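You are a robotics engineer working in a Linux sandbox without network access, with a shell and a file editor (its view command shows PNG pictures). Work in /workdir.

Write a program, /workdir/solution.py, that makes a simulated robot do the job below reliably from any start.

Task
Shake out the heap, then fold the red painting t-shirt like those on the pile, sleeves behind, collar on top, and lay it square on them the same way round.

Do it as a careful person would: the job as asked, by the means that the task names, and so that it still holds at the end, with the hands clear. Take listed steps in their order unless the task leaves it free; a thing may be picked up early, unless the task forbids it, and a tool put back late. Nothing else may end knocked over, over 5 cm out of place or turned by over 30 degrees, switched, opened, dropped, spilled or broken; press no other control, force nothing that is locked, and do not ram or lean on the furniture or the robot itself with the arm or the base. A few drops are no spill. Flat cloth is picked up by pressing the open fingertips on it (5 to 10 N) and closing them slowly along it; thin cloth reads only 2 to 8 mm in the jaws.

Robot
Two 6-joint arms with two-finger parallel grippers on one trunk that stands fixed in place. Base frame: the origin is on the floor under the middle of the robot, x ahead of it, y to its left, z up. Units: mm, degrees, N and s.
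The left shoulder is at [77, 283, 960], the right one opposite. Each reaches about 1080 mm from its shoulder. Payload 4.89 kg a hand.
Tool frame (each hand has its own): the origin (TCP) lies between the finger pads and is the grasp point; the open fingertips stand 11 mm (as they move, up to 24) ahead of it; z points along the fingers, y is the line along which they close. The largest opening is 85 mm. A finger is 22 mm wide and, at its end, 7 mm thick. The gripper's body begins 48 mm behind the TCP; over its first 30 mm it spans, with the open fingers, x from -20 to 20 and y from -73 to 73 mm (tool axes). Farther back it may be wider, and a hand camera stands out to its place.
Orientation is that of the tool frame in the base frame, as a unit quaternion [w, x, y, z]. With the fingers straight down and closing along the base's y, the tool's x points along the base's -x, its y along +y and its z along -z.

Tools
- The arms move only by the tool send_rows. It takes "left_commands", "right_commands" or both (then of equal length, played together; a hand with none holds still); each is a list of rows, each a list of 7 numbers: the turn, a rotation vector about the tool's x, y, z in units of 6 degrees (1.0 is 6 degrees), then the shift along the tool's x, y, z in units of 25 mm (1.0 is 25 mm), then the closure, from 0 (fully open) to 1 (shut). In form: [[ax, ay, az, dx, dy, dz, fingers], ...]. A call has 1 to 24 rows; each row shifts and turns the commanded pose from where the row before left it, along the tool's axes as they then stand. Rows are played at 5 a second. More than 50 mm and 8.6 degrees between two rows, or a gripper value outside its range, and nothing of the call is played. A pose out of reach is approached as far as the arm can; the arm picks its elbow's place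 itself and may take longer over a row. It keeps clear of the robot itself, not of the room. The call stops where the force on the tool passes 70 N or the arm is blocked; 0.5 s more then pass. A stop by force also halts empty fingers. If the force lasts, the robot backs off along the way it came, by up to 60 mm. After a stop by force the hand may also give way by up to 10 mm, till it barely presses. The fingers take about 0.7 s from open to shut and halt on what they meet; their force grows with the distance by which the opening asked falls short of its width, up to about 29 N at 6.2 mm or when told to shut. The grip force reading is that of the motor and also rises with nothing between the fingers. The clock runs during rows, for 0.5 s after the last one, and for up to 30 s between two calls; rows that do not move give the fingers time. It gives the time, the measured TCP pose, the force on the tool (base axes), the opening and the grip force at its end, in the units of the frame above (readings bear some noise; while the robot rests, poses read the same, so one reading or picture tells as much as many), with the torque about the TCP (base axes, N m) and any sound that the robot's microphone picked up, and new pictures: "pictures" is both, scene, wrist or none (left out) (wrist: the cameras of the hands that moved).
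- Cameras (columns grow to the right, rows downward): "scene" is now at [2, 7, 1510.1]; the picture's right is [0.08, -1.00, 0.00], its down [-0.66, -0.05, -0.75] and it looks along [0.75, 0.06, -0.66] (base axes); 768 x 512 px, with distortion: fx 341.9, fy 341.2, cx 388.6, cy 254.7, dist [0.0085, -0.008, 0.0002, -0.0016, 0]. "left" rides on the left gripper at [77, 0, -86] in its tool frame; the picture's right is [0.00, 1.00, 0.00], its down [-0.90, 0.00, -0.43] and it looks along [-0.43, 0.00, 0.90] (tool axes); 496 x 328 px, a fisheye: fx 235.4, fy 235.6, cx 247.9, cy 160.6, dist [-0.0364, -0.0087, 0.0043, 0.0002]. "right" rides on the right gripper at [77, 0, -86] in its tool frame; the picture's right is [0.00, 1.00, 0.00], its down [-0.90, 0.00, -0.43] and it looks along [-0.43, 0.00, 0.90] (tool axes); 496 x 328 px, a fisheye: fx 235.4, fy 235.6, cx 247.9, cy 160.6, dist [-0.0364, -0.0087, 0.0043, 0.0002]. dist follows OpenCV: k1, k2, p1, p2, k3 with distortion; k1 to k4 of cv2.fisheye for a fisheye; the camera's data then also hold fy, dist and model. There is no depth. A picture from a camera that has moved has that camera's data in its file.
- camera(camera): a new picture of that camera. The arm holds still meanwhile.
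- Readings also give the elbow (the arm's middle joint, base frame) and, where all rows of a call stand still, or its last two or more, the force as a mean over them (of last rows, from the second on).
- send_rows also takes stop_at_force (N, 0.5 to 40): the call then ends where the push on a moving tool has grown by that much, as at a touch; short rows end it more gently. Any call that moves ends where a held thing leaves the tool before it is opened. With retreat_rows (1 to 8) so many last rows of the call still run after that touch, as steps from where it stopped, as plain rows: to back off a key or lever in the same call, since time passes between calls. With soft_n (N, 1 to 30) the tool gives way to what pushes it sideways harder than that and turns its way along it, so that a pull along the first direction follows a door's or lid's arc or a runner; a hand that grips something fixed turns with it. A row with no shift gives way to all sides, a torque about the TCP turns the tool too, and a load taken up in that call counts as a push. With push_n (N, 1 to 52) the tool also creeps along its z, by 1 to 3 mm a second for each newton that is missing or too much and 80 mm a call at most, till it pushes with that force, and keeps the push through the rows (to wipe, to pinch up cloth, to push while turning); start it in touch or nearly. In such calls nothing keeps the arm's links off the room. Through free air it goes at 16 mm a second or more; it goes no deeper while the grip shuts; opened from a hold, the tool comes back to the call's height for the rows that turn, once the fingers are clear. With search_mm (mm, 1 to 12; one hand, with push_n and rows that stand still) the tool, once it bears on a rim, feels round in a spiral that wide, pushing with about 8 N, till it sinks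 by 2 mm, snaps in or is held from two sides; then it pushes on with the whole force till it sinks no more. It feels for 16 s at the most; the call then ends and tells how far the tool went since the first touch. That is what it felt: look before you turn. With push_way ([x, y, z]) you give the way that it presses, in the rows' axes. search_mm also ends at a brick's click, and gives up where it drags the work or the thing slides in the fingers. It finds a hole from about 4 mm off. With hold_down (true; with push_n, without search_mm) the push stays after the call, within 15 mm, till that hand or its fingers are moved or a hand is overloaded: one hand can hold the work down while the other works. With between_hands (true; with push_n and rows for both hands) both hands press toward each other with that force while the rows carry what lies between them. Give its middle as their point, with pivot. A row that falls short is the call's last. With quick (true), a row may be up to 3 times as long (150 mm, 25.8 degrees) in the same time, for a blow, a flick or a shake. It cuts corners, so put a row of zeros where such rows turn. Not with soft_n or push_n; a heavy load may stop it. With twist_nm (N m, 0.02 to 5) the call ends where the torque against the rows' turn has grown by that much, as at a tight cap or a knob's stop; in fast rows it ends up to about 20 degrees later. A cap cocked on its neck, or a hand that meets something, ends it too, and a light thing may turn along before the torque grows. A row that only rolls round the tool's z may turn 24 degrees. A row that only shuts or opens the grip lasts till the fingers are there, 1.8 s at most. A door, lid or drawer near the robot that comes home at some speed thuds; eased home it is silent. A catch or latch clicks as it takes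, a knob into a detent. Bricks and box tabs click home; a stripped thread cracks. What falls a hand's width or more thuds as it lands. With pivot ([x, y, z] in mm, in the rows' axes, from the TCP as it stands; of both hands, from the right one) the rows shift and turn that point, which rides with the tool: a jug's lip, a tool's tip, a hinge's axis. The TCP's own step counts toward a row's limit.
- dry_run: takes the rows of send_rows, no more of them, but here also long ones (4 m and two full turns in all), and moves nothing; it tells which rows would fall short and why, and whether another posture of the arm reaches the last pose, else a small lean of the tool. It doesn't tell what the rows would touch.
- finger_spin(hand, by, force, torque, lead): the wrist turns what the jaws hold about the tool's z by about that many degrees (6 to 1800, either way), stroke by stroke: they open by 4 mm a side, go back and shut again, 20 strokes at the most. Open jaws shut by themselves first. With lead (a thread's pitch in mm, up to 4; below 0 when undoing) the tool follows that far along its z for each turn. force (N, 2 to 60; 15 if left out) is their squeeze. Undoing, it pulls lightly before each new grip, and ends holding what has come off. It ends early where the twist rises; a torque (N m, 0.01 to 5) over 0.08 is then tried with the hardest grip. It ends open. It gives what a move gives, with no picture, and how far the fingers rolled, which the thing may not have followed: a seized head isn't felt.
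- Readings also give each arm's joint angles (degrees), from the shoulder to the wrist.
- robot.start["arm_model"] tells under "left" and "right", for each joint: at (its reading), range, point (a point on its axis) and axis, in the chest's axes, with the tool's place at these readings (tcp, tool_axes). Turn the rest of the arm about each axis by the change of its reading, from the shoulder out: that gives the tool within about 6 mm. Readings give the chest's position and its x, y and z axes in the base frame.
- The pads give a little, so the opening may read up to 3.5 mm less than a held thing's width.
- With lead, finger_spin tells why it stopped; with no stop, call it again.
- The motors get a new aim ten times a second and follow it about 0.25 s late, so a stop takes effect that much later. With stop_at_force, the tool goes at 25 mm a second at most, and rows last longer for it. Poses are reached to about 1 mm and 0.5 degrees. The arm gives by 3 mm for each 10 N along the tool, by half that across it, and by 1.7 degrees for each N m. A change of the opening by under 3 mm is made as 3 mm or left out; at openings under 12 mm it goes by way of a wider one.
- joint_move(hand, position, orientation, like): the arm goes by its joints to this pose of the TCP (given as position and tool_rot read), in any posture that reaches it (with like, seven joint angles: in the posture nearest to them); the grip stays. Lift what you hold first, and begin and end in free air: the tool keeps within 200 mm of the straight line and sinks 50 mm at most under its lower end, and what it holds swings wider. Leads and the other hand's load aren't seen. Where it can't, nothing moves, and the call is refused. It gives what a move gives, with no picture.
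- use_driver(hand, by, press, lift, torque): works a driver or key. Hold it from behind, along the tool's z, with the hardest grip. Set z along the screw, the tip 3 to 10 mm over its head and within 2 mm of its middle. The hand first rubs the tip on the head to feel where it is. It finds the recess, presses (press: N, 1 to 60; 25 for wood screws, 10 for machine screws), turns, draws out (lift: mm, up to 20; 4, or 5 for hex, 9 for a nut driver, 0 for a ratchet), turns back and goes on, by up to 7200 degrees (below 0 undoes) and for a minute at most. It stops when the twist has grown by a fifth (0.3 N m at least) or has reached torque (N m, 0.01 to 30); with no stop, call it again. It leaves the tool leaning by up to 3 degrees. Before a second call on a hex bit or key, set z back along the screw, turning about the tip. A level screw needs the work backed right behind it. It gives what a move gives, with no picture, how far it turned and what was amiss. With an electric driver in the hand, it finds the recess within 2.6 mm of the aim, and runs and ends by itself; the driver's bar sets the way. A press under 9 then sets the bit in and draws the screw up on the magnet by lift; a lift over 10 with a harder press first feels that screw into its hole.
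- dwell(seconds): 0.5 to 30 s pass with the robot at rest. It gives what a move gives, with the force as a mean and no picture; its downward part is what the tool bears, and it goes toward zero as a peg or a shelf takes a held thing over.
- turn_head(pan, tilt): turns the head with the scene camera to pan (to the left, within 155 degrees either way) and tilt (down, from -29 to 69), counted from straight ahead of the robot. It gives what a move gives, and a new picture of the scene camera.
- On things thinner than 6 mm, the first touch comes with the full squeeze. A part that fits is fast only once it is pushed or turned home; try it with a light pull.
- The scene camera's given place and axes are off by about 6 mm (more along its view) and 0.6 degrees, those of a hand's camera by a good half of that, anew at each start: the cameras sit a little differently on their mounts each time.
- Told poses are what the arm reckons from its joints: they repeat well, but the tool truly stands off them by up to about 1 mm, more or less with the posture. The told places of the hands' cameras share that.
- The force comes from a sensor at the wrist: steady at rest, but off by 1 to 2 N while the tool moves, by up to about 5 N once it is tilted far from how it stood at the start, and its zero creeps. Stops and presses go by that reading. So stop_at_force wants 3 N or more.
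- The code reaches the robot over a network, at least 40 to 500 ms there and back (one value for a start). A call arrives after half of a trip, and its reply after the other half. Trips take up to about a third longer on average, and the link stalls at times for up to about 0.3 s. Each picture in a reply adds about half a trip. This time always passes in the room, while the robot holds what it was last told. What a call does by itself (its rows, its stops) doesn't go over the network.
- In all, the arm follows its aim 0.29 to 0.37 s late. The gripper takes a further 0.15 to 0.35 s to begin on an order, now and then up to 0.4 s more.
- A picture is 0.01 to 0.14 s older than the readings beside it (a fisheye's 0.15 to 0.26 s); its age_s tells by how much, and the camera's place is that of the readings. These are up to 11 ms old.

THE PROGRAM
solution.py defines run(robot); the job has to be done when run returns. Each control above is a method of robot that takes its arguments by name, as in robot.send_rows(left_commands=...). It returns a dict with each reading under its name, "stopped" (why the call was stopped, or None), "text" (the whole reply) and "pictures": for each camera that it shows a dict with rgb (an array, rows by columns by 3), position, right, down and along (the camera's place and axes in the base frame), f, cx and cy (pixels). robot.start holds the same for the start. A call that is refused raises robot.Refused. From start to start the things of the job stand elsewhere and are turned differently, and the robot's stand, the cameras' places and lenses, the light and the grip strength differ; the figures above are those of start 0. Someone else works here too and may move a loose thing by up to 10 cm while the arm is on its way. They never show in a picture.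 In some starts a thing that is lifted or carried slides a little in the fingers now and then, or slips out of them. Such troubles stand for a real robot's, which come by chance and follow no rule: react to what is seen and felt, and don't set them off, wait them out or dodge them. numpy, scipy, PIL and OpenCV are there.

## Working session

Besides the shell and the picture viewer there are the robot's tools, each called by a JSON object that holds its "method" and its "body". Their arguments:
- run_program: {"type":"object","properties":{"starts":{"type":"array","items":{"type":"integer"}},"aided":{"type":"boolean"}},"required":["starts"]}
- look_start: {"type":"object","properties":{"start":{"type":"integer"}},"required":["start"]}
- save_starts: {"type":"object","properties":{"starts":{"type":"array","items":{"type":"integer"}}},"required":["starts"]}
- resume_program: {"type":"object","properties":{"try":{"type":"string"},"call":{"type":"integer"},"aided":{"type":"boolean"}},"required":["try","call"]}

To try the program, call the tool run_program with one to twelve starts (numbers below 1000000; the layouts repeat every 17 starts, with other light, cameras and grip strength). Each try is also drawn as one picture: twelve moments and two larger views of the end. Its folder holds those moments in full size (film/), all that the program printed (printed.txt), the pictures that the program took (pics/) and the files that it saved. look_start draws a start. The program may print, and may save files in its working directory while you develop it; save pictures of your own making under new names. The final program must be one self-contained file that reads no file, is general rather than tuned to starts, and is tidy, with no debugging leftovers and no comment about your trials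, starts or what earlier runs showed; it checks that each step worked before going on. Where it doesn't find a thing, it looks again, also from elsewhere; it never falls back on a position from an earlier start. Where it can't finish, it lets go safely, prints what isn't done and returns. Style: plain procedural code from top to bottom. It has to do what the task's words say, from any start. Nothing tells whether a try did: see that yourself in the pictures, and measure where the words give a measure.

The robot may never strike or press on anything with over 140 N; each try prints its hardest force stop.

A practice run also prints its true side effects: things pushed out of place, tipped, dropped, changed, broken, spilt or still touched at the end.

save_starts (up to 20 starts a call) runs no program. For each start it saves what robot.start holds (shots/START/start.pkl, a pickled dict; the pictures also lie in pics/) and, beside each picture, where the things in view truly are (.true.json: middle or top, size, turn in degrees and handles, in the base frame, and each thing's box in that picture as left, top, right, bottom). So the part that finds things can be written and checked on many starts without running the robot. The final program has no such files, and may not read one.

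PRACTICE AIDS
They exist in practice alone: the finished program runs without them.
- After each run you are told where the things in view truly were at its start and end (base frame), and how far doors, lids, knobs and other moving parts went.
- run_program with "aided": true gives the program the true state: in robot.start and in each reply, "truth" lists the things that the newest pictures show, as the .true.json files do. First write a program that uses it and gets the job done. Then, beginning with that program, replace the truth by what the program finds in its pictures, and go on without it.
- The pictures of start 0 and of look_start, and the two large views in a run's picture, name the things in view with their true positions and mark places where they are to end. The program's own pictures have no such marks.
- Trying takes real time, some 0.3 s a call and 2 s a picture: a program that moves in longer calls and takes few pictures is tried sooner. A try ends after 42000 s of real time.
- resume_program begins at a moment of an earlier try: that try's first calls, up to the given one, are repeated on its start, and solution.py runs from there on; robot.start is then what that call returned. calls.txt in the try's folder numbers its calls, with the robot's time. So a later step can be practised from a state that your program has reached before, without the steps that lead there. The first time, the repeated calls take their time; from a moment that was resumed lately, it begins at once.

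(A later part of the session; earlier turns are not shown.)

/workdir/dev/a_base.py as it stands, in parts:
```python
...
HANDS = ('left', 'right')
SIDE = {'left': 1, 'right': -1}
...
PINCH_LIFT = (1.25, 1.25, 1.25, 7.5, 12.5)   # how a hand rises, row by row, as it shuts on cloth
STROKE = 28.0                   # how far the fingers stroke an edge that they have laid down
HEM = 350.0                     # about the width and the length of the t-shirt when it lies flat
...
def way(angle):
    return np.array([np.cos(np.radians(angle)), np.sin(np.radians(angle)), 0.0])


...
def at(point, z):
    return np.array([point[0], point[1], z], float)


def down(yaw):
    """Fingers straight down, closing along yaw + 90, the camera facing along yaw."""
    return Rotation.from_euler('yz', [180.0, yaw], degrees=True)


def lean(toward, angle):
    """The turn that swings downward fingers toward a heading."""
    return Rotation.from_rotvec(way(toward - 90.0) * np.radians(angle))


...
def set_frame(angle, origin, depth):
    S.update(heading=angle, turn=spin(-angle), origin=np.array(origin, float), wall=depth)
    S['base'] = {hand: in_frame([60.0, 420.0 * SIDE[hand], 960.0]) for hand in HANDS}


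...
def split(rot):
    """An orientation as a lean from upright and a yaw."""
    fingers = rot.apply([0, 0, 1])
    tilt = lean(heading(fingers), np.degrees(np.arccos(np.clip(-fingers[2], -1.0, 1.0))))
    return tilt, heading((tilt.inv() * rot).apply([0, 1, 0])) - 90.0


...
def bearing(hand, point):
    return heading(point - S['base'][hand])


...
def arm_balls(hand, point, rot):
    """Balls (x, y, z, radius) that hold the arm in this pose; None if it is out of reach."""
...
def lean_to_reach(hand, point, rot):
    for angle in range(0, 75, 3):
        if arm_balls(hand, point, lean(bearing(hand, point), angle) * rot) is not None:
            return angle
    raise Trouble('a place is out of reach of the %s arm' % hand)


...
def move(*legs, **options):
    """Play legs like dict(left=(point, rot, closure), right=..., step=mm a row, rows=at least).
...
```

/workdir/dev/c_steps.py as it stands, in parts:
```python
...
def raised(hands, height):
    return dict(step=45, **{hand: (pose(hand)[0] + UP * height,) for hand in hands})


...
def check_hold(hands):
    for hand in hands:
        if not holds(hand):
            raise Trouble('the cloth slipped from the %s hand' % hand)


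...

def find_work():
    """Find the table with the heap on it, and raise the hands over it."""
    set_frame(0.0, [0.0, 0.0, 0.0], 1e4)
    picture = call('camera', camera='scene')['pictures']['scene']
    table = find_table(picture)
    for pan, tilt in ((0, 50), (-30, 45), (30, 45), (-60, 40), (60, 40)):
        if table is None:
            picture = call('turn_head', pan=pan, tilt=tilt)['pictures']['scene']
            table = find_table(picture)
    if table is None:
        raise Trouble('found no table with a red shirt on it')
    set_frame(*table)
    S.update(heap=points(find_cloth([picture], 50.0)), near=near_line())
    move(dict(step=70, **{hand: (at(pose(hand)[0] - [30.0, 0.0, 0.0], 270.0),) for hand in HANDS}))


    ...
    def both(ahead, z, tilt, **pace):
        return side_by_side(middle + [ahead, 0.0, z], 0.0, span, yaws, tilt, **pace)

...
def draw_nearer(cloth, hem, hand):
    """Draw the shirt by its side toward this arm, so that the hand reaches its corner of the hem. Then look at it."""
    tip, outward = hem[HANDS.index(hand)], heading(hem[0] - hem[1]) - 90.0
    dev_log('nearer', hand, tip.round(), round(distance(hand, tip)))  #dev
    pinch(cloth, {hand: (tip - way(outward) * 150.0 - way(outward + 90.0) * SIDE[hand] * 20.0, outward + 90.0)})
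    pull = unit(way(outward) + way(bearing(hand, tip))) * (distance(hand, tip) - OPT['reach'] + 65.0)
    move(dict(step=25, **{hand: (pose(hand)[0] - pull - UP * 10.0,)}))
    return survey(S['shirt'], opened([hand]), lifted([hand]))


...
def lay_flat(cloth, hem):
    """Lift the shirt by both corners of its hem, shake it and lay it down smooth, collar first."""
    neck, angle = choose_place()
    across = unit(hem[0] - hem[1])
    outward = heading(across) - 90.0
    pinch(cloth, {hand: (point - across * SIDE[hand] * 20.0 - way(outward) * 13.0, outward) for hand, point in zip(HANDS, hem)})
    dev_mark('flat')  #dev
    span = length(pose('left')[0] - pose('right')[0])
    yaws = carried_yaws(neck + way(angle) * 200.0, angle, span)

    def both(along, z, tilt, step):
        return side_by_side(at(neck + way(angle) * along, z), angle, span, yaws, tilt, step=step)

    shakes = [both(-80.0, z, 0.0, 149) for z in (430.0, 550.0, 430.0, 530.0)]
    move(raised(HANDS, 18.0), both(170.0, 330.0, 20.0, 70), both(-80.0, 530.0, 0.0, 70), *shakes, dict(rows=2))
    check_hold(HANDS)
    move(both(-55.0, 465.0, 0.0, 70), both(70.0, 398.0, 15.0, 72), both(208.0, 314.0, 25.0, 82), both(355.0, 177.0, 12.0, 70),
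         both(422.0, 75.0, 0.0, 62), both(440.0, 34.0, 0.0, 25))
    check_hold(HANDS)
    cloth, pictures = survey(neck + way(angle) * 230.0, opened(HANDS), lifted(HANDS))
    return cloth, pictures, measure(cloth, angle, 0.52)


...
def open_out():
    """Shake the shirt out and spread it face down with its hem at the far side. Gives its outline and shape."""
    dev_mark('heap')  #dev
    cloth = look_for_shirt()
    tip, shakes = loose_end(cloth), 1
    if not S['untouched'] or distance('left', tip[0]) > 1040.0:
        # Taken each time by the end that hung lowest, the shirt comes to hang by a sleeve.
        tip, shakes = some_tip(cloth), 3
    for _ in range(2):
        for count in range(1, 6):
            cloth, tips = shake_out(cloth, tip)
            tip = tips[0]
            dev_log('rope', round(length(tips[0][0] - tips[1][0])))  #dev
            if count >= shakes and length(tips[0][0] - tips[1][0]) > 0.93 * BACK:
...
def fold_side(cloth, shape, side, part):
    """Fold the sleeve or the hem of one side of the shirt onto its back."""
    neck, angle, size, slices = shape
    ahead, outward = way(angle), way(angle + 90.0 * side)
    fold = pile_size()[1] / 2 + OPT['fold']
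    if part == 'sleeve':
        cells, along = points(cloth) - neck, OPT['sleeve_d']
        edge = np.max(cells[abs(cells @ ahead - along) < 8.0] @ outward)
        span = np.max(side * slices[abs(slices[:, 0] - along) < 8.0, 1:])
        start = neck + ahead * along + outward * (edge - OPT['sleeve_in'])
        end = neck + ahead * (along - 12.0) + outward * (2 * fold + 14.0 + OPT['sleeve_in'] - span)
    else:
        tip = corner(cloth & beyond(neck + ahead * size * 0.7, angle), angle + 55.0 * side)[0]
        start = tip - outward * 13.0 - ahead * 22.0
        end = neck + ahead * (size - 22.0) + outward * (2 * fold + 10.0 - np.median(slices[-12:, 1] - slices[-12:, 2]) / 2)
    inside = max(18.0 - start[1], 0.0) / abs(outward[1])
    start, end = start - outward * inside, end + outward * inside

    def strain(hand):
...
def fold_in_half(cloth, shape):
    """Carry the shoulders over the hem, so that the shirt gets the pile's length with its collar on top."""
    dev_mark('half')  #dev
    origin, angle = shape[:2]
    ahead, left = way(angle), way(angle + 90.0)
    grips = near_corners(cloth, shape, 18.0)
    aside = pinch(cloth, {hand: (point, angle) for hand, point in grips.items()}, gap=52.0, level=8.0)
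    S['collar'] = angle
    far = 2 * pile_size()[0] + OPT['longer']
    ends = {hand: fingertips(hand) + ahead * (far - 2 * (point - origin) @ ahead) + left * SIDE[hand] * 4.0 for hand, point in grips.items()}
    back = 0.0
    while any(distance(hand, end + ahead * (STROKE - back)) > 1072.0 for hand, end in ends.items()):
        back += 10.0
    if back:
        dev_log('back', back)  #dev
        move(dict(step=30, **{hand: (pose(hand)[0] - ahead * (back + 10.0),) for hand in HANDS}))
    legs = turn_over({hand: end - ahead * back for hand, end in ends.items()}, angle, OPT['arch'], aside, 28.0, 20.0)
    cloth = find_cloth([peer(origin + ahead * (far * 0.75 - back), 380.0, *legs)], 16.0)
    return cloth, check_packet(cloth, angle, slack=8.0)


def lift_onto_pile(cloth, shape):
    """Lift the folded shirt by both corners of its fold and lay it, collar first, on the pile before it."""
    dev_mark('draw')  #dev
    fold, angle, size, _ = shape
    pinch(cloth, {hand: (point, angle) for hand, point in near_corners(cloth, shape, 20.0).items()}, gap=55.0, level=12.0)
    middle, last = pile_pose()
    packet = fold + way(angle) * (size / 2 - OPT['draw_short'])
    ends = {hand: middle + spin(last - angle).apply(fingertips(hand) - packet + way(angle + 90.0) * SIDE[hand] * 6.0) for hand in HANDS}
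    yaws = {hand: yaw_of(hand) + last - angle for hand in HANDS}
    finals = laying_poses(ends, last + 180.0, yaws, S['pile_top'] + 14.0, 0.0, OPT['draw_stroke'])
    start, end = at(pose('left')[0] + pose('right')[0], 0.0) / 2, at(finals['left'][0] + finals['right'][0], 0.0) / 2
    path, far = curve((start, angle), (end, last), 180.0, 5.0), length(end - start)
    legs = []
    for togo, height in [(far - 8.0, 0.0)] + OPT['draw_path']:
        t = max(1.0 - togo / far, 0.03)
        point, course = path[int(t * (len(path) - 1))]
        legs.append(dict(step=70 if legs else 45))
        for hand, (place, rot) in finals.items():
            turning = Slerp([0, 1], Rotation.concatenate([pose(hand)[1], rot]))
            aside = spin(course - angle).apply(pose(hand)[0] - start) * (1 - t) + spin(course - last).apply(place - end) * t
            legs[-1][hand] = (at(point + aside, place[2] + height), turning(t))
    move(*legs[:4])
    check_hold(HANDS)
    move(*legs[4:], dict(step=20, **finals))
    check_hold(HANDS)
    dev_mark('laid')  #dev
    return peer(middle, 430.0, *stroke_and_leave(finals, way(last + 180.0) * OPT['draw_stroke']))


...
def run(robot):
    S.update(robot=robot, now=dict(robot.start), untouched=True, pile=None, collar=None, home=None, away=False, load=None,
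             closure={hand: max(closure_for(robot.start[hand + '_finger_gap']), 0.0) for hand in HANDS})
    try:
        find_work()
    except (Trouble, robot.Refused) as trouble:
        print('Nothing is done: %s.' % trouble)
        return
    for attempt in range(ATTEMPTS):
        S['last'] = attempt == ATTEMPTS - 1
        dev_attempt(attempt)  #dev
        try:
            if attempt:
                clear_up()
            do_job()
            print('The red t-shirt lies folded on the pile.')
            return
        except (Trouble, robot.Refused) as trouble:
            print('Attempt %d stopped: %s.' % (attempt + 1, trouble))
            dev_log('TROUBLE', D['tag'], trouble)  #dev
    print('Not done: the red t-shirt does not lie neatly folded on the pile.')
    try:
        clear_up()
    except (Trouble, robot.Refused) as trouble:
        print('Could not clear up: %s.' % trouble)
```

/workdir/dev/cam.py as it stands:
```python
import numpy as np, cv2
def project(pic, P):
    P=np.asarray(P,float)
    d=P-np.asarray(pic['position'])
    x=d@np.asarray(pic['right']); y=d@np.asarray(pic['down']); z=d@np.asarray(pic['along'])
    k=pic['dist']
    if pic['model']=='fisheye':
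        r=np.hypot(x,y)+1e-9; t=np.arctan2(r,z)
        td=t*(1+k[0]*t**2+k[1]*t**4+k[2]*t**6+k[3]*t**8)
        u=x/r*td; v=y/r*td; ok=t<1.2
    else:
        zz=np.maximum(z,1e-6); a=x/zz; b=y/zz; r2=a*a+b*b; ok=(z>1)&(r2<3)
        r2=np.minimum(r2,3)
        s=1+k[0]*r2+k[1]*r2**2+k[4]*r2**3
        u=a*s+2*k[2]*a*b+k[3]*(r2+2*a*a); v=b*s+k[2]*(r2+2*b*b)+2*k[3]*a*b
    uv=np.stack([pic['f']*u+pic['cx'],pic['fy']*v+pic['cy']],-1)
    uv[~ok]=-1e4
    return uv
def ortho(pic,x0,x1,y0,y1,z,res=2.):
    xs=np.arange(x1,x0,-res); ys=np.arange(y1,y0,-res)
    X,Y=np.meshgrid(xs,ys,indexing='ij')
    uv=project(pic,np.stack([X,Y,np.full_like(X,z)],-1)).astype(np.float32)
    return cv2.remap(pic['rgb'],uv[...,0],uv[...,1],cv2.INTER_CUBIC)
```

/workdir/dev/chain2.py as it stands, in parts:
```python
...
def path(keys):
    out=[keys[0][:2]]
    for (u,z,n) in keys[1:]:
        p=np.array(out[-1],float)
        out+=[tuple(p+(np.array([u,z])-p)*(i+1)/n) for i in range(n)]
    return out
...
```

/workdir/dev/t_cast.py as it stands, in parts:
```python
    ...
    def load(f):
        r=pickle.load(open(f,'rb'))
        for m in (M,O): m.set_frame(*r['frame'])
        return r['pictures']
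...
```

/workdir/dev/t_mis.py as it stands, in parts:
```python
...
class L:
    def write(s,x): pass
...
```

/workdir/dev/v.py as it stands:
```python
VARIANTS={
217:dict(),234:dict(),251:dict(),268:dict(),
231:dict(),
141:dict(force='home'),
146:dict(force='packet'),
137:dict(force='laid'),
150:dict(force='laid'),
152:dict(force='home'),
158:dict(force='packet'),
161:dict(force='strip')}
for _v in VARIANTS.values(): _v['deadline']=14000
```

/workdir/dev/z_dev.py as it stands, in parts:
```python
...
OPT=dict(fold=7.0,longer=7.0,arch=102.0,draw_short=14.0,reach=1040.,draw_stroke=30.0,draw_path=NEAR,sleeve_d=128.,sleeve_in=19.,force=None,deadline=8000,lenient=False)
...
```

```bash
cd /workdir/runs; for s in 217 251 234; do echo "=== $s"; grep -nE -B1 "TROUBLE" 022_start$s/log.txt | cut -c1-170; grep -nE "MISSED|NOT FLAT|insist|^rope|^hem|^spots|^place|^back|^nearer|^shape (flat|packet)" 022_start$s/log.txt | cut -c1-90; done
```

```text
=== 217
89-#44 flat send14 real 3578 sim 117.4 l:[57, 558, 520] g4.1 f8.9 F[0, 0, 0] r:[-111, 287, 509] g2.8 f31.7 F[0, 0, 0]  left hand out of reach, approached as far as the ar
90:TROUBLE flat an arm fell short
--
189-pose left [ 21. 472.] aside, lean (0.0, 0)
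190:TROUBLE sleeves the cloth is out of reach of the right hand
--
338-#177 flat send14 real 13979 sim 471.4 l:[56, 557, 430] g3.6 f32.0 F[-1, 0, 0] r:[-112, 289, 486] g3.2 f31.5 F[0, 1, 0]  right hand out of reach, approached as far as 
339:TROUBLE flat an arm fell short
32:rope 528
48:hem [331. 317.   0.] [220. 101.   0.] 243 0.7
64:hem [374. 452.   0.] [396.  96.   0.] 356 1.03
65:nearer right [396.  96.   0.] 1068
76:hem [382. 351.   0.] [287.   5.   0.] 359 1.01
77:spots 0
78:place (np.float64(1196.5987177418037), array([ 40., 380.,   0.]), -32.0)
109:rope 441
123:rope 558
138:rope 542
154:hem [151. 441.   0.] [183. 127.   0.] 315 0.63
170:hem [313. 439.   0.] [261.  33.   0.] 409 0.96
186:hem [302. 392.   0.] [362. 138.   0.] 260 0.74
207:rope 528
222:rope 547
237:rope 518
253:hem [298. 484.   0.] [363. 139.   0.] 351 1.04
254:nearer right [363. 139.   0.] 1071
265:hem [323. 373.   0.] [262.  33.   0.] 345 1.02
266:spots 6
281:rope 552
297:hem [378. 350.   0.] [287. 117.   0.] 250 0.73
313:hem [383. 446.   0.] [382.  90.   0.] 356 1.02
314:nearer right [382.  90.   0.] 1054
325:hem [385. 361.   0.] [290.  18.   0.] 356 1.02
326:spots 0
327:place (np.float64(1196.5987177418037), array([ 40., 380.,   0.]), -32.0)
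=== 251
122-#59 flat send14 real 5006 sim 145.5 l:[43, 542, 430] g4.4 f4.7 F[0, 0, 0] r:[-118, 284, 519] g3.2 f31.1 F[2, 2, -1]  right hand out of reach, approached as far as the
123:TROUBLE flat an arm fell short
33:rope 491
49:hem [343. 340.   0.] [272. 102.   0.] 248 0.75
65:hem [361. 432.   0.] [365. 138.   0.] 294 0.92
66:nearer right [365. 138.   0.] 1083
77:hem [330. 320.   0.] [274.  65.   0.] 261 0.93
93:hem [346. 331.   0.] [288.  92.   0.] 246 0.76
109:hem [358. 383.   0.] [323.  54.   0.] 331 1.0
110:spots 0
111:place (np.float64(1436.2448260066628), array([ 30., 370.,   0.]), -32.0)
142:rope 456
157:rope 548
172:rope 521
188:hem [219. 379.   0.] [226. 127.   0.] 252 0.73
204:hem [298. 460.   0.] [207.  76.   0.] 395 1.0
220:hem [261. 372.   0.] [332. 118.   0.] 263 0.72
236:hem [354. 423.   0.] [349.  71.   0.] 352 1.02
237:spots 5
251:rope 526
267:hem [350. 375.   0.] [286. 132.   0.] 251 0.78
283:hem [363. 417.   0.] [334.  66.   0.] 352 1.02
284:spots 0
285:place (np.float64(1436.2448260066628), array([ 30., 370.,   0.]), -32.0)
300:spots 0 area 174268.0
301:shape flat [ 10. 372.] -31.5 len 476 
365:shape packet [244. 227.] -28.1 len 247 
=== 234
32:rope 516
48:hem [353. 339.   0.] [266. 107.   0.] 248 0.7
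64:hem [375. 441.   0.] [376.  82.   0.] 359 1.0
65:nearer right [376.  82.   0.] 1042
76:hem [374. 368.   0.] [295.  18.   0.] 359 1.01
77:spots 0
78:place (np.float64(1243.9917983606201), array([ 50., 370.,   0.]), -32.0)
93:spots 0 area 176080.0
94:shape flat [ 38. 371.] -32.0 len 477 
158:shape packet [271. 219.] -29.9 len 266 
201:shape packet [ 12. 370.] -29.8 len 253 
218:shape packet [ 89. 684.] -2.4 len 252 
```

```bash
cd /workdir/runs; sed -n 84,90p 022_start217/log.txt | cut -c1-420; sed -n 116,123p 022_start251/log.txt | cut -c1-420; sed -n 84,90p 022_start234/log.txt | cut -c1-420; sed -n 184,190p 022_start217/log.txt | cut -c1-200; grep -h "out of reach, app" 0{20,21,22}_*/log.txt | cut -c1-30 | awk '{print $2}' | sort | uniq -c;  grep -l "out of reach, app" 0{20,21,22}_*/log.txt
```

```text
shift -2.0 6.0 0.051 0.41
#40 sleeves send3 real 3139 sim 108.8 l:[363, 338, 26] g45.2 f0.4 F[-1, -1, 2] r:[277, 32, 27] g45.2 f0.0 F[0, 0, 1]  
#41 sleeves send1P real 3226 sim 110.8 l:[363, 338, 28] g13.2 f1.7 F[-1, 2, 7] r:[277, 32, 28] g12.7 f1.2 F[0, 0, 7]  
#42 sleeves send5 real 3331 sim 113.2 l:[363, 337, 49] g4.3 f8.9 F[-1, 0, 0] r:[277, 32, 47] g2.8 f31.8 F[0, 0, 0]  
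#43 flat send3 real 3375 sim 114.6 l:[325, 372, 171] g4.3 f9.2 F[-1, -1, 0] r:[207, 80, 170] g2.8 f32.6 F[1, 0, 0]  
#44 flat send14 real 3578 sim 117.4 l:[57, 558, 520] g4.1 f8.9 F[0, 0, 0] r:[-111, 287, 509] g2.8 f31.7 F[0, 0, 0]  left hand out of reach, approached as far as the arm can: row 9 (row 9: the arm would meet the other arm; short by 90.0 mm and 0.0 degrees) | right hand out of reach, approached as far as the arm can:
TROUBLE flat an arm fell short
shift 4.0 2.0 0.015 0.63
shift 2.0 0.0 0.021 0.63
#55 sleeves send3 real 4770 sim 136.7 l:[347, 366, 26] g45.2 f0.2 F[0, 0, 2] r:[313, 63, 29] g44.8 f0.2 F[2, 0, 2]  
#56 sleeves send1P real 4829 sim 139.3 l:[347, 367, 28] g13.6 f1.5 F[-1, -1, 6] r:[313, 64, 30] g14.8 f0.7 F[0, -1, 8]  
#57 sleeves send5 real 4879 sim 141.1 l:[347, 367, 48] g4.8 f5.1 F[0, 0, 1] r:[313, 65, 49] g3.2 f30.6 F[0, 1, 0]  
#58 flat send4 real 4929 sim 142.8 l:[301, 387, 199] g4.4 f4.7 F[0, 0, 0] r:[203, 108, 199] g3.2 f30.8 F[1, 1, -1]  
#59 flat send14 real 5006 sim 145.5 l:[43, 542, 430] g4.4 f4.7 F[0, 0, 0] r:[-118, 284, 519] g3.2 f31.1 F[2, 2, -1]  right hand out of reach, approached as far as the arm can: row 9 (row 9: the arm would meet the other arm; short by 91.0 mm and 3.0 degrees)
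TROUBLE flat an arm fell short
shift -2.0 12.0 0.035 0.41
#40 sleeves send4 real 2842 sim 93.4 l:[355, 354, 26] g45.2 f0.1 F[0, 0, 1] r:[284, 48, 28] g45.2 f0.0 F[0, 0, 1]  
#41 sleeves send1P real 3038 sim 99.1 l:[354, 354, 28] g12.8 f1.3 F[-1, 0, 8] r:[284, 49, 30] g15.2 f1.2 F[-1, -1, 8]  
#42 sleeves send5 real 3098 sim 100.8 l:[355, 354, 47] g4.0 f6.4 F[0, 1, 0] r:[284, 49, 49] g3.2 f30.2 F[0, 0, 0]  
#43 flat send3 real 3152 sim 102.6 l:[323, 378, 171] g4.0 f6.2 F[0, 0, 0] r:[215, 88, 173] g3.2 f30.1 F[0, 1, 0]  
#44 flat send14 real 3294 sim 106.1 l:[66, 545, 530] g4.0 f6.0 F[0, 0, 0] r:[-100, 279, 530] g2.8 f30.1 F[-2, 1, 0]  
#45 flat send14 real 3399 sim 109.7 l:[506, 270, 33] g4.0 f5.4 F[-1, 0, 0] r:[339, 3, 35] g2.8 f30.0 F[-1, 0, 0]  
#97 sleeves send12 real 9133 sim 261.7 l:[216, 402, 308] g85.3 f0.1 F[-1, 0, 0] r:[134, 39, 309] g85.3 f0.0 F[-1, 0, 1]  
   T [[275, 206, 7], [14, 82, 12], [348, 162, 18], [3, 480, 17]] neck [243, 413, 3] open 0.51 top 75.0
hem [302. 392.   0.] [362. 138.   0.] 260 0.74
check left [ 10. 494.   0.] 115 dist [391. 412. 473.  16.]
check right [362. 139.   0.] -48 dist [110. 353.  27. 496.]
pose left [ 21. 472.] aside, lean (0.0, 0)
TROUBLE sleeves the cloth is out of reach of the right hand
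      5 flat
020_start149/log.txt
022_start217/log.txt
022_start251/log.txt
```

```bash
cd /workdir/dev; python3 - <<'E'
s=open('c_steps.py').read()
def rep(a,b):
    global s
    assert s.count(a)==1,a
    s=s.replace(a,b)
rep("""    shakes = [both(-80.0, z, 0.0, 149) for z in (430.0, 550.0, 430.0, 530.0)]
    move(raised(HANDS, 18.0), both(170.0, 330.0, 20.0, 70), both(-80.0, 530.0, 0.0, 70), *shakes, dict(rows=2))
    check_hold(HANDS)
    move(both(-55.0, 465.0, 0.0, 70), both""","""    back = min(1.5 * (angle + 16.0), 0.0)   # far askew, the right wrist passes the left elbow only if the fingers point back
    shakes = [both(-80.0, z, back, 149) for z in (430.0, 550.0, 430.0, 530.0)]
    move(raised(HANDS, 18.0), both(170.0, 330.0, 20.0, 70), both(-80.0, 530.0, back, 70), *shakes, dict(rows=2))
    check_hold(HANDS)
    move(both(-55.0, 465.0, 0.7 * back, 70), both""")
open('c_steps.py','w').write(s)
E
echo 'VARIANTS={}' > v.py; ./mk.sh a_base.py b_see.py c_steps.py z_dev.py v.py;  timeout 500 python3 -u fake.py 13 16 0 2>&1 | grep -E "^    t|^place" | cut -c1-200; sed -n 60,140p fake.py | cut -c1-260
```

```text
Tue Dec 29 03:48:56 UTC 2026
    t 204.9 calls 87 arms 5 ('flat', 37, 9, [1, 8], [[53.0, 541.0, 550.0], [-108.0, 283.0, 550.0]]) shelf 48 ('heap', 'left', 8, [-103.0, 548.0, 39.0]) bad 0 []
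place ((1456.4743775279003), ([ 40., 370.,   0.]), -32.0)|fetch: along -280 across 357 turn 27|fetch: shift 0 goal (([119.71915513, 312.61873651,   0.        ]), -32|fetch: along -169 across 8 turn 0|
    t 219.1 calls 94 arms 93 ('half', 67, 0, [8, 8], [[228.0, 369.0, 29.0], [191.0, 199.0, 29.0]]) shelf 11 ('flat', 'left', 6, [-50.0, 395.0, -61.0]) bad 0 []
place ((202.7446183448205), ([180., 290.,   0.]), -12.0)|fetch: along -314 across 388 turn -10|fetch: shift 60 goal (([279.8009257 , 269.82994623,   0.        ]), -1|fetch: along -248 across 377 turn 
    t 198.9 calls 86 arms 86 ('half', 67, 0, [5, 6], [[108.0, 423.0, 29.0], [49.0, 255.0, 29.0]]) shelf 26 ('heap', 'left', 8, [-81.0, 556.0, 55.0]) bad 0 []
place ((123.38281841943757), ([ 50., 350.,   0.]), -20.0)|fetch: along -240 across 422 turn 28|fetch: shift 0 goal (([141.76226793, 314.79875374,   0.        ]), -19|fetch: along -169 across 9 turn 0|
            uv=np.stack(np.meshgrid(np.arange(496.),np.arange(328.)),-1).reshape(-1,1,2); K=np.array([[pic['f'],0,pic['cx']],[0,pic['fy'],pic['cy']],[0,0,1]])
            s.rays[h]=cv2.fisheye.undistortPoints(uv,K,np.array(pic['dist'][:4],float)).reshape(328,496,2)
        xy=s.rays[h]; A=G['S']['turn'].apply(np.array([pic['right'],pic['down'],pic['along']])); d=xy[...,:1]*A[0]+xy[...,1:]*A[1]+A[2]; o=G['in_frame'](pic['position'])
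        tex=np.zeros((1100,1700,3),np.uint8)+120; tex[200:1000,200:1500]=(200,175,125)
        def px(P): return np.round(np.asarray(P)[:,1::-1]+200).astype(np.int32)
        def samp(t,z):
            P=o+d*((z-o[2])/np.minimum(d[...,2:],-0.01)); return cv2.remap(t,(P[...,1]+200).astype(np.float32),(P[...,0]+200).astype(np.float32),cv2.INTER_LINEAR)
        end=getattr(s,'on',0)
        t2=np.zeros_like(tex); c,a=s.pile; way=G['way']
        cv2.fillPoly(t2,[px([c+way(a)*x+way(a+90)*y for x,y in((113,105),(113,-105),(-113,-105),(-113,105))])],(100,165,110))
        cv2.ellipse(t2,tuple(px([c+way(a)*113])[0].tolist()),(60,60),-a,180,360,(80,135,90),12)
        cv2.fillPoly(t2 if end else tex,[px(s.poly)],(175,75,65))
        im=samp(tex,5); i2=samp(t2,59 if end else 34); m=i2.max(2)>60; im[m]=i2[m]
        g=s.r[h+'_finger_gap']; x=int(20+g*1.0)
        for sg in (-1,1): cv2.fillPoly(im,[np.array([(248+sg*x,205),(248+sg*(x+25),205),(248+sg*(x+130),328),(248+sg*(x-10),328)])],(40,40,40))
        pic['rgb']=im; return pic
    def rep(s,dt,cams=(),released=False,stopped=None):
        s.r['time_s']=round(s.r['time_s']+dt+0.8,1); s.G['S']['now'].update(s.r); s.world(released)
        s.r['pictures']={c:s.render(c) for c in cams}; s.r['stopped']=stopped
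        return dict(s.r)
    def send_rows(s,left_commands=None,right_commands=None,quick=False,pictures='none',push_n=None,stop_at_force=None,**k):
        cm={h:r for h,r in (('left',left_commands),('right',right_commands)) if r}; n=len(next(iter(cm.values()))); G=s.G
        assert all(1<=len(r)<=24 and len(r)==n for r in cm.values())
        st={}; s.rel={}; stopped=None
        for h in SIDE:
            q=s.r[h+'_tool_rot']; st[h]=[np.array(s.r[h+'_position']),Rot.from_quat([*q[1:],q[0]])]
            if h in cm and h in s.cmd: st[h][0]=s.cmd.pop(h)
        for i in range(n):
            for h,rows in cm.items():
                r=rows[i]; p,R=st[h]; m=3 if quick else 1
                if np.linalg.norm(r[3:6])*25>50*m or np.linalg.norm(r[:3])*6>8.6*m or not 0<=r[6]<=1: raise Refused(str(r))
                p=p+R.apply(np.array(r[3:6])*25); R=R*Rot.from_rotvec(np.radians(np.array(r[:3])*6)); st[h]=[p,R]
                j=joints(h,p,R); tag=G['D']['tag']
                if h=='left': s.shove(p,R)
                pf=G['in_frame'](p); w=G['in_frame'](p-R.apply([0,0,242]))
                if G['distance'](h,w)<(285 if pf[2]<70 else 240): s.bad.append((tag,h,'near',round(G['distance'](h,w)),pf.round().tolist()))
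                if j is None or j[2]<5 or j[2]>160 or abs(j[5])>170 or j[1]>110 or j[1]<-90 or abs(j[0])>165 or not 12<j[4]<168: s.bad.append((tag,h,G['in_frame'](p).round().tolist(),None if j is None else j.round().tolist()))
                elif h in s.last and np.abs(j-s.last[h]).max()>42: s.bad.append((tag,h,'jump',(j-s.last[h]).round().tolist()))
                if j is not None: s.last[h]=j
                if s.r[h+'_finger_gap']<6 and r[6]<0.9 and tag not in('start',): s.rel[h]=p
                s.r[h+'_finger_gap']=max(3,85*(1-r[6]))
            B={h:G['arm_balls'](h,G['in_frame'](st[h][0]),G['S']['turn']*st[h][1]) for h in SIDE}
            for h,b in B.items():
                if b is not None:
                    room=np.linalg.norm(np.minimum(b[:,:3]-G['SHELF'],0),axis=1)-b[:,3]
                    if room.min()<s.minshelf and G['D']['n']>1: s.minshelf=room.min(); s.shelftag=(G['D']['tag'],h,int(room.argmin()),(b[room.argmin(),:3]-G['SHELF']).round().tolist())
            if B['left'] is not None and B['right'] is not None:
                a,b=B['left'],B['right']; d=(np.linalg.norm(a[:,None,:3]-b[None,:,:3],axis=2)-a[:,None,3]-b[None,:,3]).min()
                if d<s.minarm: s.minarm=d; s.armtag=(G['D']['tag'],G['D']['n'],i,[int(v) for v in np.unravel_index((np.linalg.norm(a[:,None,:3]-b[None,:,:3],axis=2)-a[:,None,3]-b[None,:,3]).argmin(),(10,10))],[G['in_frame'](st[h][0]).round().tolist() for h in 
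            if stop_at_force and G['in_frame'](st['left'][0])[2]<(24+41 if np.linalg.norm((G['in_frame'](st['left'][0])-s.pile[0])[:2])<120 else 27): stopped='force'; break
        for h in cm:
            p,R=st[h]; q=R.as_quat(); s.r[h+'_position']=p.tolist(); s.r[h+'_tool_rot']=[q[3],*q[:3]]
            z=G['in_frame'](p)[2]; s.r[h+'_force']=[0,0,7.0 if z<45 or (z<95 and G['D']['tag'] in('clear','heap')) else 0.0]
            if push_n: s.cmd[h]=p+R.apply([0,0,2])
        return s.rep(0.2*n+(2 if push_n else 0),{'none':[],'wrist':list(cm),'both':list(cm)+['scene'],'scene':['scene']}[pictures],bool(s.rel),stopped)
    def camera(s,camera): return s.rep(-0.5,[camera])
    def turn_head(s,**k): return s.rep(0.5,['scene'])
    def dwell(s,seconds): return s.rep(seconds)
if __name__=='__main__':
    for n in [int(a) for a in sys.argv[1:]] or range(17):
        G={}; exec(open('/workdir/solution.py').read(),G); G['D']['fake']=True
        os.makedirs(f'/tmp/f/x_start{n}',exist_ok=True); os.chdir(f'/tmp/f/x_start{n}')
        r=Fake(n,G); print(n,end=' '); G['run'](r)
        print('    t',r.r['time_s'],'calls',G['D']['n'],'arms',round(r.minarm),r.armtag,'shelf',round(r.minshelf),r.shelftag,'bad',len(r.bad),r.bad[:3]); os.system(r"grep -h '^place\|^fetch\|^return\|^back\|TROUBLE\|Error' log.txt | sed 's/np.float64//g;s/arra
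```

```bash
cd /workdir/dev; python3 ov.py b=-120,620,-100,900 022 4 480 4 flat.0,hemL.1,half.1,fetch.1 234 251 && cp /tmp/m.png /tmp/a.png; python3 fin.py 022 234:694,836,-93 231:638,565,-106; python3 -c "
import cv2,numpy as np
a,b=cv2.imread('/tmp/a.png'),cv2.imread('/tmp/m.png'); print(a.shape,b.shape)
o=np.zeros((a.shape[0]+b.shape[0],max(a.shape[1],b.shape[1]),3),np.uint8); o[:a.shape[0],:a.shape[1]]=a; o[a.shape[0]:,:b.shape[1]]=b; cv2.imwrite('/tmp/m.png',o)"
```

```text
234 out near 5 far 13 L 14 R 10 | middle [3. 1.] turn 0.2 size 252 x 232
231 out near 1 far 15 L 12 R 4 | middle [5. 1.] turn -1.1 size 249 x 220
(710, 1920, 3) (390, 1950, 3)
```

View /tmp/m.png

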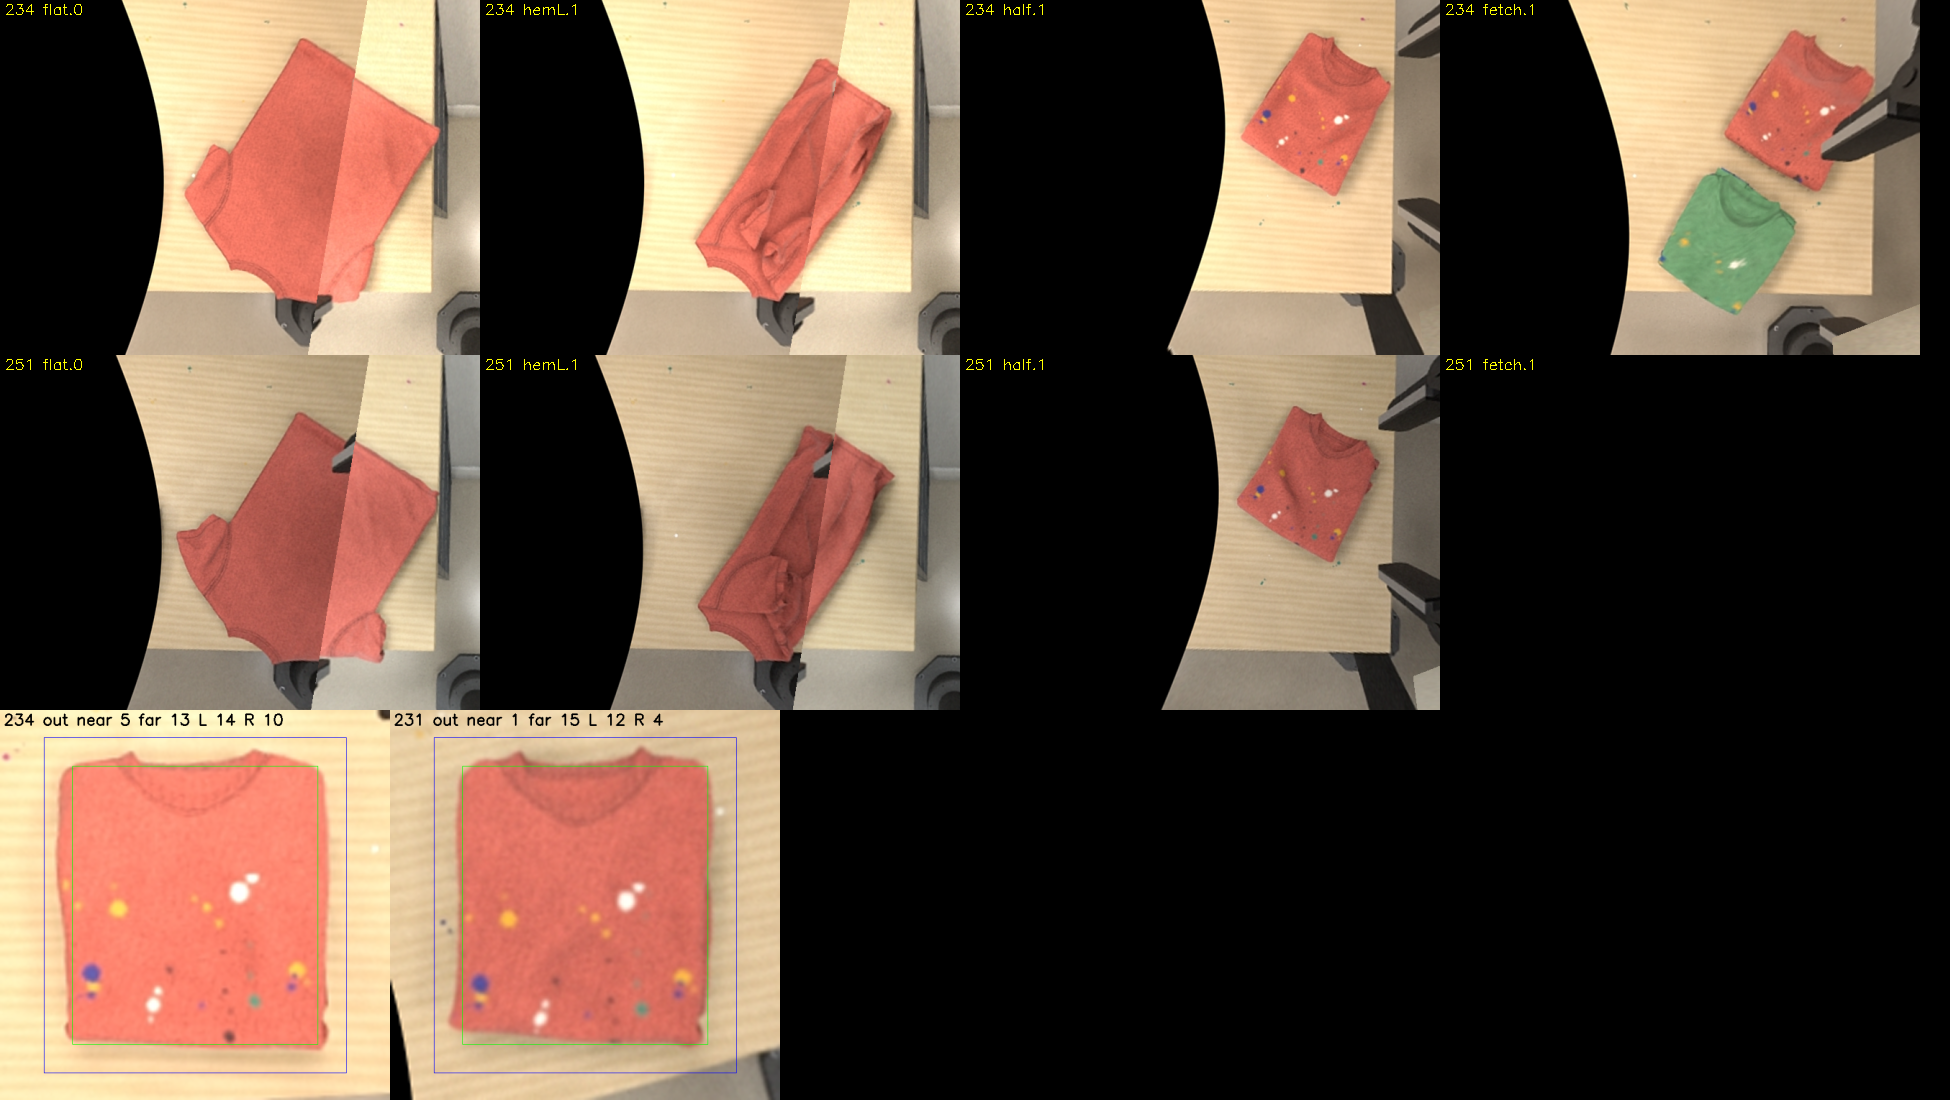

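```bash
cd /workdir/dev; cat > t_arms.py <<'E'
import pickle,glob,numpy as np,sys,re,io
sys.path.insert(0,'/workdir'); import solution as s
def clear(neck,angle,along,z,tilt,span=318):
    B={}
    for h in s.HANDS:
        p=s.at(neck+s.way(angle)*along+s.way(angle+90)*s.SIDE[h]*span/2,z); rot=s.lean(angle,tilt)*s.down(angle+90)
        rot=s.lean(s.bearing(h,p),s.lean_to_reach(h,p,rot))*rot; B[h]=s.arm_balls(h,p,rot)
    a,b=B['left'],B['right']; d=np.linalg.norm(a[:,None,:3]-b[None,:9,:3],axis=2)-a[:,None,3]-b[None,:9,3]
    return int(d.min()),''.join(map(str,np.unravel_index(d.argmin(),d.shape)))
for d in ['020_start132','020_start149','021_start166','021_start183','022_start217','022_start234','022_start251']:
    t=open(f'/workdir/runs/{d}/log.txt').read(); r=pickle.load(open(sorted(glob.glob(f'/workdir/runs/{d}/k*.pkl'))[-1],'rb')); s.set_frame(*r['frame'])
    x,y,a=map(float,re.search(r'^place.*array\(\[\s*([\d.]+),\s*([\d.]+).*\]\), (-?[\d.]+)',t,re.M).groups()); n=np.array([x,y,0])
    print(d,x,y,a,'meet' if 'would meet' in t else '    ',[clear(n,a,-80,z,0) for z in (430,550)],clear(n,a,-55,465,0),'| new',[clear(n,a,-40,z,-15) for z in (430,550)],clear(n,a,-40,465,-15),'|',[clear(n,a,-40,z,0) for z in (465,585)])
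E
python3 t_arms.py
```

```text
020_start132 20.0 350.0 -28.0      [(11, '15'), (27, '18')] (29, '15') | new [(78, '15'), (41, '18')] (79, '15') | [(39, '15'), (35, '18')]
020_start149 20.0 350.0 -28.0 meet [(13, '15'), (29, '18')] (31, '15') | new [(76, '15'), (44, '18')] (82, '15') | [(41, '15'), (37, '18')]
021_start166 40.0 350.0 -24.0      [(32, '15'), (48, '18')] (49, '15') | new [(95, '15'), (59, '18')] (97, '15') | [(58, '15'), (57, '18')]
021_start183 50.0 350.0 -28.0      [(28, '15'), (35, '18')] (44, '16') | new [(88, '15'), (42, '18')] (86, '18') | [(52, '16'), (42, '18')]
022_start217 40.0 380.0 -32.0 meet [(0, '16'), (7, '18')] (16, '16') | new [(65, '15'), (19, '18')] (65, '16') | [(25, '16'), (13, '18')]
022_start234 50.0 370.0 -32.0      [(8, '16'), (14, '18')] (23, '16') | new [(72, '15'), (25, '18')] (73, '16') | [(32, '16'), (21, '18')]
022_start251 30.0 370.0 -32.0 meet [(-1, '16'), (7, '18')] (13, '16') | new [(64, '15'), (19, '18')] (64, '16') | [(22, '16'), (13, '18')]
```

```bash
cd /workdir/dev; python3 - <<'E'
s=open('c_steps.py').read()
def rep(a,b):
    global s
    assert s.count(a)==1,a
    s=s.replace(a,b)
rep("""    back = min(1.5 * (angle + 16.0), 0.0)   # far askew, the right wrist passes the left elbow only if the fingers point back
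    shakes = [both(-80.0, z, back, 149) for z in (430.0, 550.0, 430.0, 530.0)]
    move(raised(HANDS, 18.0), both(170.0, 330.0, 20.0, 70), both(-80.0, 530.0, back, 70), *shakes, dict(rows=2))
    check_hold(HANDS)
    move(both(-55.0, 465.0, 0.7 * back, 70), both(70.0, 398.0, 15.0, 72), both(208.0, 314.0, 25.0, 82), both(355.0, 177.0, 12.0, 70),
         both(422.0, 75.0, 0.0, 62), both(440.0, 34.0, 0.0, 25))
""","""    # The more the hands stand askew, the farther ahead the right wrist has to stay to pass the left elbow.
    askew = max(-angle - 16.0, 0.0)
    shakes = [both(2.5 * askew - 80.0, z, -askew, step) for z, step in ((530.0, 70), (430.0, 149), (550.0, 149), (430.0, 149), (530.0, 149))]
    move(raised(HANDS, 18.0), both(170.0, 330.0, 20.0, 70), *shakes, dict(rows=2))
    check_hold(HANDS)
    move(both(askew - 55.0, 465.0, -askew, 70), both(70.0, 398.0, 15.0 - askew, 72), both(208.0, 314.0, 25.0, 82),
         both(355.0, 177.0, 12.0, 70), both(422.0, 75.0, 0.0, 62), both(440.0, 34.0, 0.0, 25))
""")
open('c_steps.py','w').write(s)
E
./mk.sh a_base.py b_see.py c_steps.py z_dev.py v.py;  timeout 550 python3 -u fake.py 2>&1 | grep -E "^    t|Error|TROUBLE" | cut -c1-190
```

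```text
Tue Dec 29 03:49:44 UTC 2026
    t 198.9 calls 86 arms 86 ('half', 67, 0, [5, 6], [[108.0, 423.0, 29.0], [49.0, 255.0, 29.0]]) shelf 26 ('heap', 'left', 8, [-81.0, 556.0, 55.0]) bad 0 []
    t 199.9 calls 87 arms 95 ('half', 67, 0, [8, 8], [[203.0, 353.0, 29.0], [180.0, 178.0, 29.0]]) shelf 23 ('flat', 'left', 6, [-67.0, 391.0, -61.0]) bad 0 []
    t 208.9 calls 90 arms 35 ('rope', 20, 6, [1, 6], [[376.0, 467.0, 136.0], [72.0, 70.0, 136.0]]) shelf 27 ('flat', 'right', 4, [-60.0, -33.0, -61.0]) bad 0 []
    t 206.1 calls 89 arms 38 ('half', 70, 0, [9, 8], [[180.0, 345.0, 73.0], [160.0, 173.0, 73.0]]) shelf 19 ('flat', 'right', 4, [-45.0, -36.0, -61.0]) bad 0 []
    t 198.1 calls 86 arms 92 ('half', 67, 0, [8, 8], [[171.0, 347.0, 29.0], [171.0, 173.0, 29.0]]) shelf 24 ('half', 'left', 4, [-2.0, 325.0, -89.0]) bad 0 []
    t 200.7 calls 89 arms 94 ('half', 67, 0, [8, 8], [[218.0, 356.0, 29.0], [206.0, 181.0, 29.0]]) shelf 8 ('flat', 'right', 6, [-46.0, 131.0, -61.0]) bad 0 []
    t 201.1 calls 87 arms 73 ('sleeves', 33, 6, [6, 6], [[435.0, 337.0, 133.0], [401.0, 74.0, 136.0]]) shelf 55 ('rope', 'right', 6, [-51.0, -74.0, -84.0]) bad 0 []
    t 199.7 calls 87 arms 95 ('half', 67, 0, [8, 8], [[173.0, 353.0, 29.0], [150.0, 178.0, 29.0]]) shelf 26 ('heap', 'left', 8, [-81.0, 556.0, 55.0]) bad 0 []
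    t 201.7 calls 88 arms 92 ('half', 67, 0, [8, 8], [[236.0, 339.0, 29.0], [245.0, 165.0, 29.0]]) shelf 10 ('heap', 'left', 6, [-78.0, 251.0, 14.0]) bad 0 []
    t 202.7 calls 89 arms 63 ('sleeveR', 45, 4, [8, 6], [[360.0, 671.0, 300.0], [278.0, 381.0, 120.0]]) shelf 14 ('flat', 'left', 6, [-55.0, 443.0, -61.0]) bad 0 []
    t 198.1 calls 86 arms 95 ('half', 67, 0, [8, 8], [[73.0, 343.0, 29.0], [50.0, 168.0, 29.0]]) shelf 26 ('heap', 'left', 8, [-81.0, 556.0, 55.0]) bad 0 []
    t 204.9 calls 87 arms 36 ('half', 68, 0, [9, 8], [[106.0, 366.0, 29.0], [71.0, 199.0, 29.0]]) shelf 26 ('heap', 'left', 8, [-81.0, 556.0, 55.0]) bad 0 []
    t 210.9 calls 91 arms 95 ('half', 67, 0, [8, 8], [[193.0, 343.0, 29.0], [170.0, 168.0, 29.0]]) shelf 23 ('half', 'left', 4, [14.0, 275.0, -88.0]) bad 0 []
    t 203.9 calls 86 arms 21 ('flat', 37, 9, [1, 8], [[87.0, 520.0, 550.0], [-74.0, 262.0, 550.0]]) shelf 48 ('heap', 'left', 8, [-103.0, 548.0, 39.0]) bad 0 []
    t 196.7 calls 86 arms 95 ('half', 67, 0, [8, 8], [[173.0, 353.0, 29.0], [150.0, 178.0, 29.0]]) shelf 22 ('half', 'left', 4, [6.0, 288.0, -87.0]) bad 0 []
    t 198.9 calls 87 arms 95 ('half', 67, 0, [8, 8], [[203.0, 353.0, 29.0], [180.0, 178.0, 29.0]]) shelf 23 ('flat', 'right', 6, [-67.0, 115.0, -61.0]) bad 0 []
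    t 219.1 calls 94 arms 93 ('half', 67, 0, [8, 8], [[228.0, 369.0, 29.0], [191.0, 199.0, 29.0]]) shelf 11 ('flat', 'left', 6, [-50.0, 395.0, -61.0]) bad 0 []
```

```bash
cd /workdir/dev; python3 - <<'E'
def edit(name,pairs):
    s=open(name).read()
    for a,b,*n in pairs:
        assert s.count(a)==(n[0] if n else 1),(a,s.count(a))
        s=s.replace(a,b)
    open(name,'w').write(s)
edit('a_base.py',[
("STROKE = 28.0 ","REACH = 1040.0                  # how far from its base an arm can pinch cloth\nSTROKE = 28.0 "),
])
edit('c_steps.py',[
("OPT['reach']","REACH",2),
("tip[0]) > 1040.0","tip[0]) > REACH"),
("OPT['fold']","7.0"),
("OPT['sleeve_d']","128.0"),
("(edge - OPT['sleeve_in'])","(edge - 19.0)"),
("2 * fold + 14.0 + OPT['sleeve_in'] - span","2 * fold + 33.0 - span"),
("OPT['longer']","7.0"),
("OPT['arch']","102.0"),
("OPT['draw_short']","14.0"),
("OPT['draw_stroke']","30.0",2),
("""    for togo, height in [(far - 8.0, 0.0)] + OPT['draw_path']:
""","""    for togo, height in ((far - 8.0, 0), (240, 90), (230, 180), (195, 182), (130, 148), (60, 86), (12, 24)):
"""),
("""    try:
        find_work()
    except (Trouble, robot.Refused) as trouble:
""","""    troubles = Trouble, robot.Refused, ValueError, IndexError   # the last two: an outline that makes no sense
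    try:
        find_work()
    except troubles as trouble:
"""),
("except (Trouble, robot.Refused) as trouble:","except troubles as trouble:",2),
])
E
grep -n "OPT\[" a_base.py b_see.py c_steps.py; cat > strip.py <<'E'
s='\n'.join(open(f).read().rstrip('\n')+'\n\n' for f in ('a_base.py','b_see.py','c_steps.py'))
s='\n'.join(l for l in s.split('\n') if not l.rstrip().endswith('#dev')).rstrip('\n')+'\n'
open('final.py','w').write(s)
E
python3 strip.py; grep -n "dev\|OPT\|D\['" final.py; wc final.py; awk 'length>120' final.py | wc -l; awk 'length>130' final.py | wc -l; python3 -m pyflakes final.py 2>&1 | head; which black autopep8 yapf
```

```text
 1324  8649 64511 final.py
38
8
python3.13: No module named pyflakeswhich: no black in (/usr/local/sbin:/usr/local/bin:/usr/sbin:/usr/bin:/sbin:/bin)
which: no autopep8 in (/usr/local/sbin:/usr/local/bin:/usr/sbin:/usr/bin:/sbin:/bin)
which: no yapf in (/usr/local/sbin:/usr/local/bin:/usr/sbin:/usr/bin:/sbin:/bin)
```

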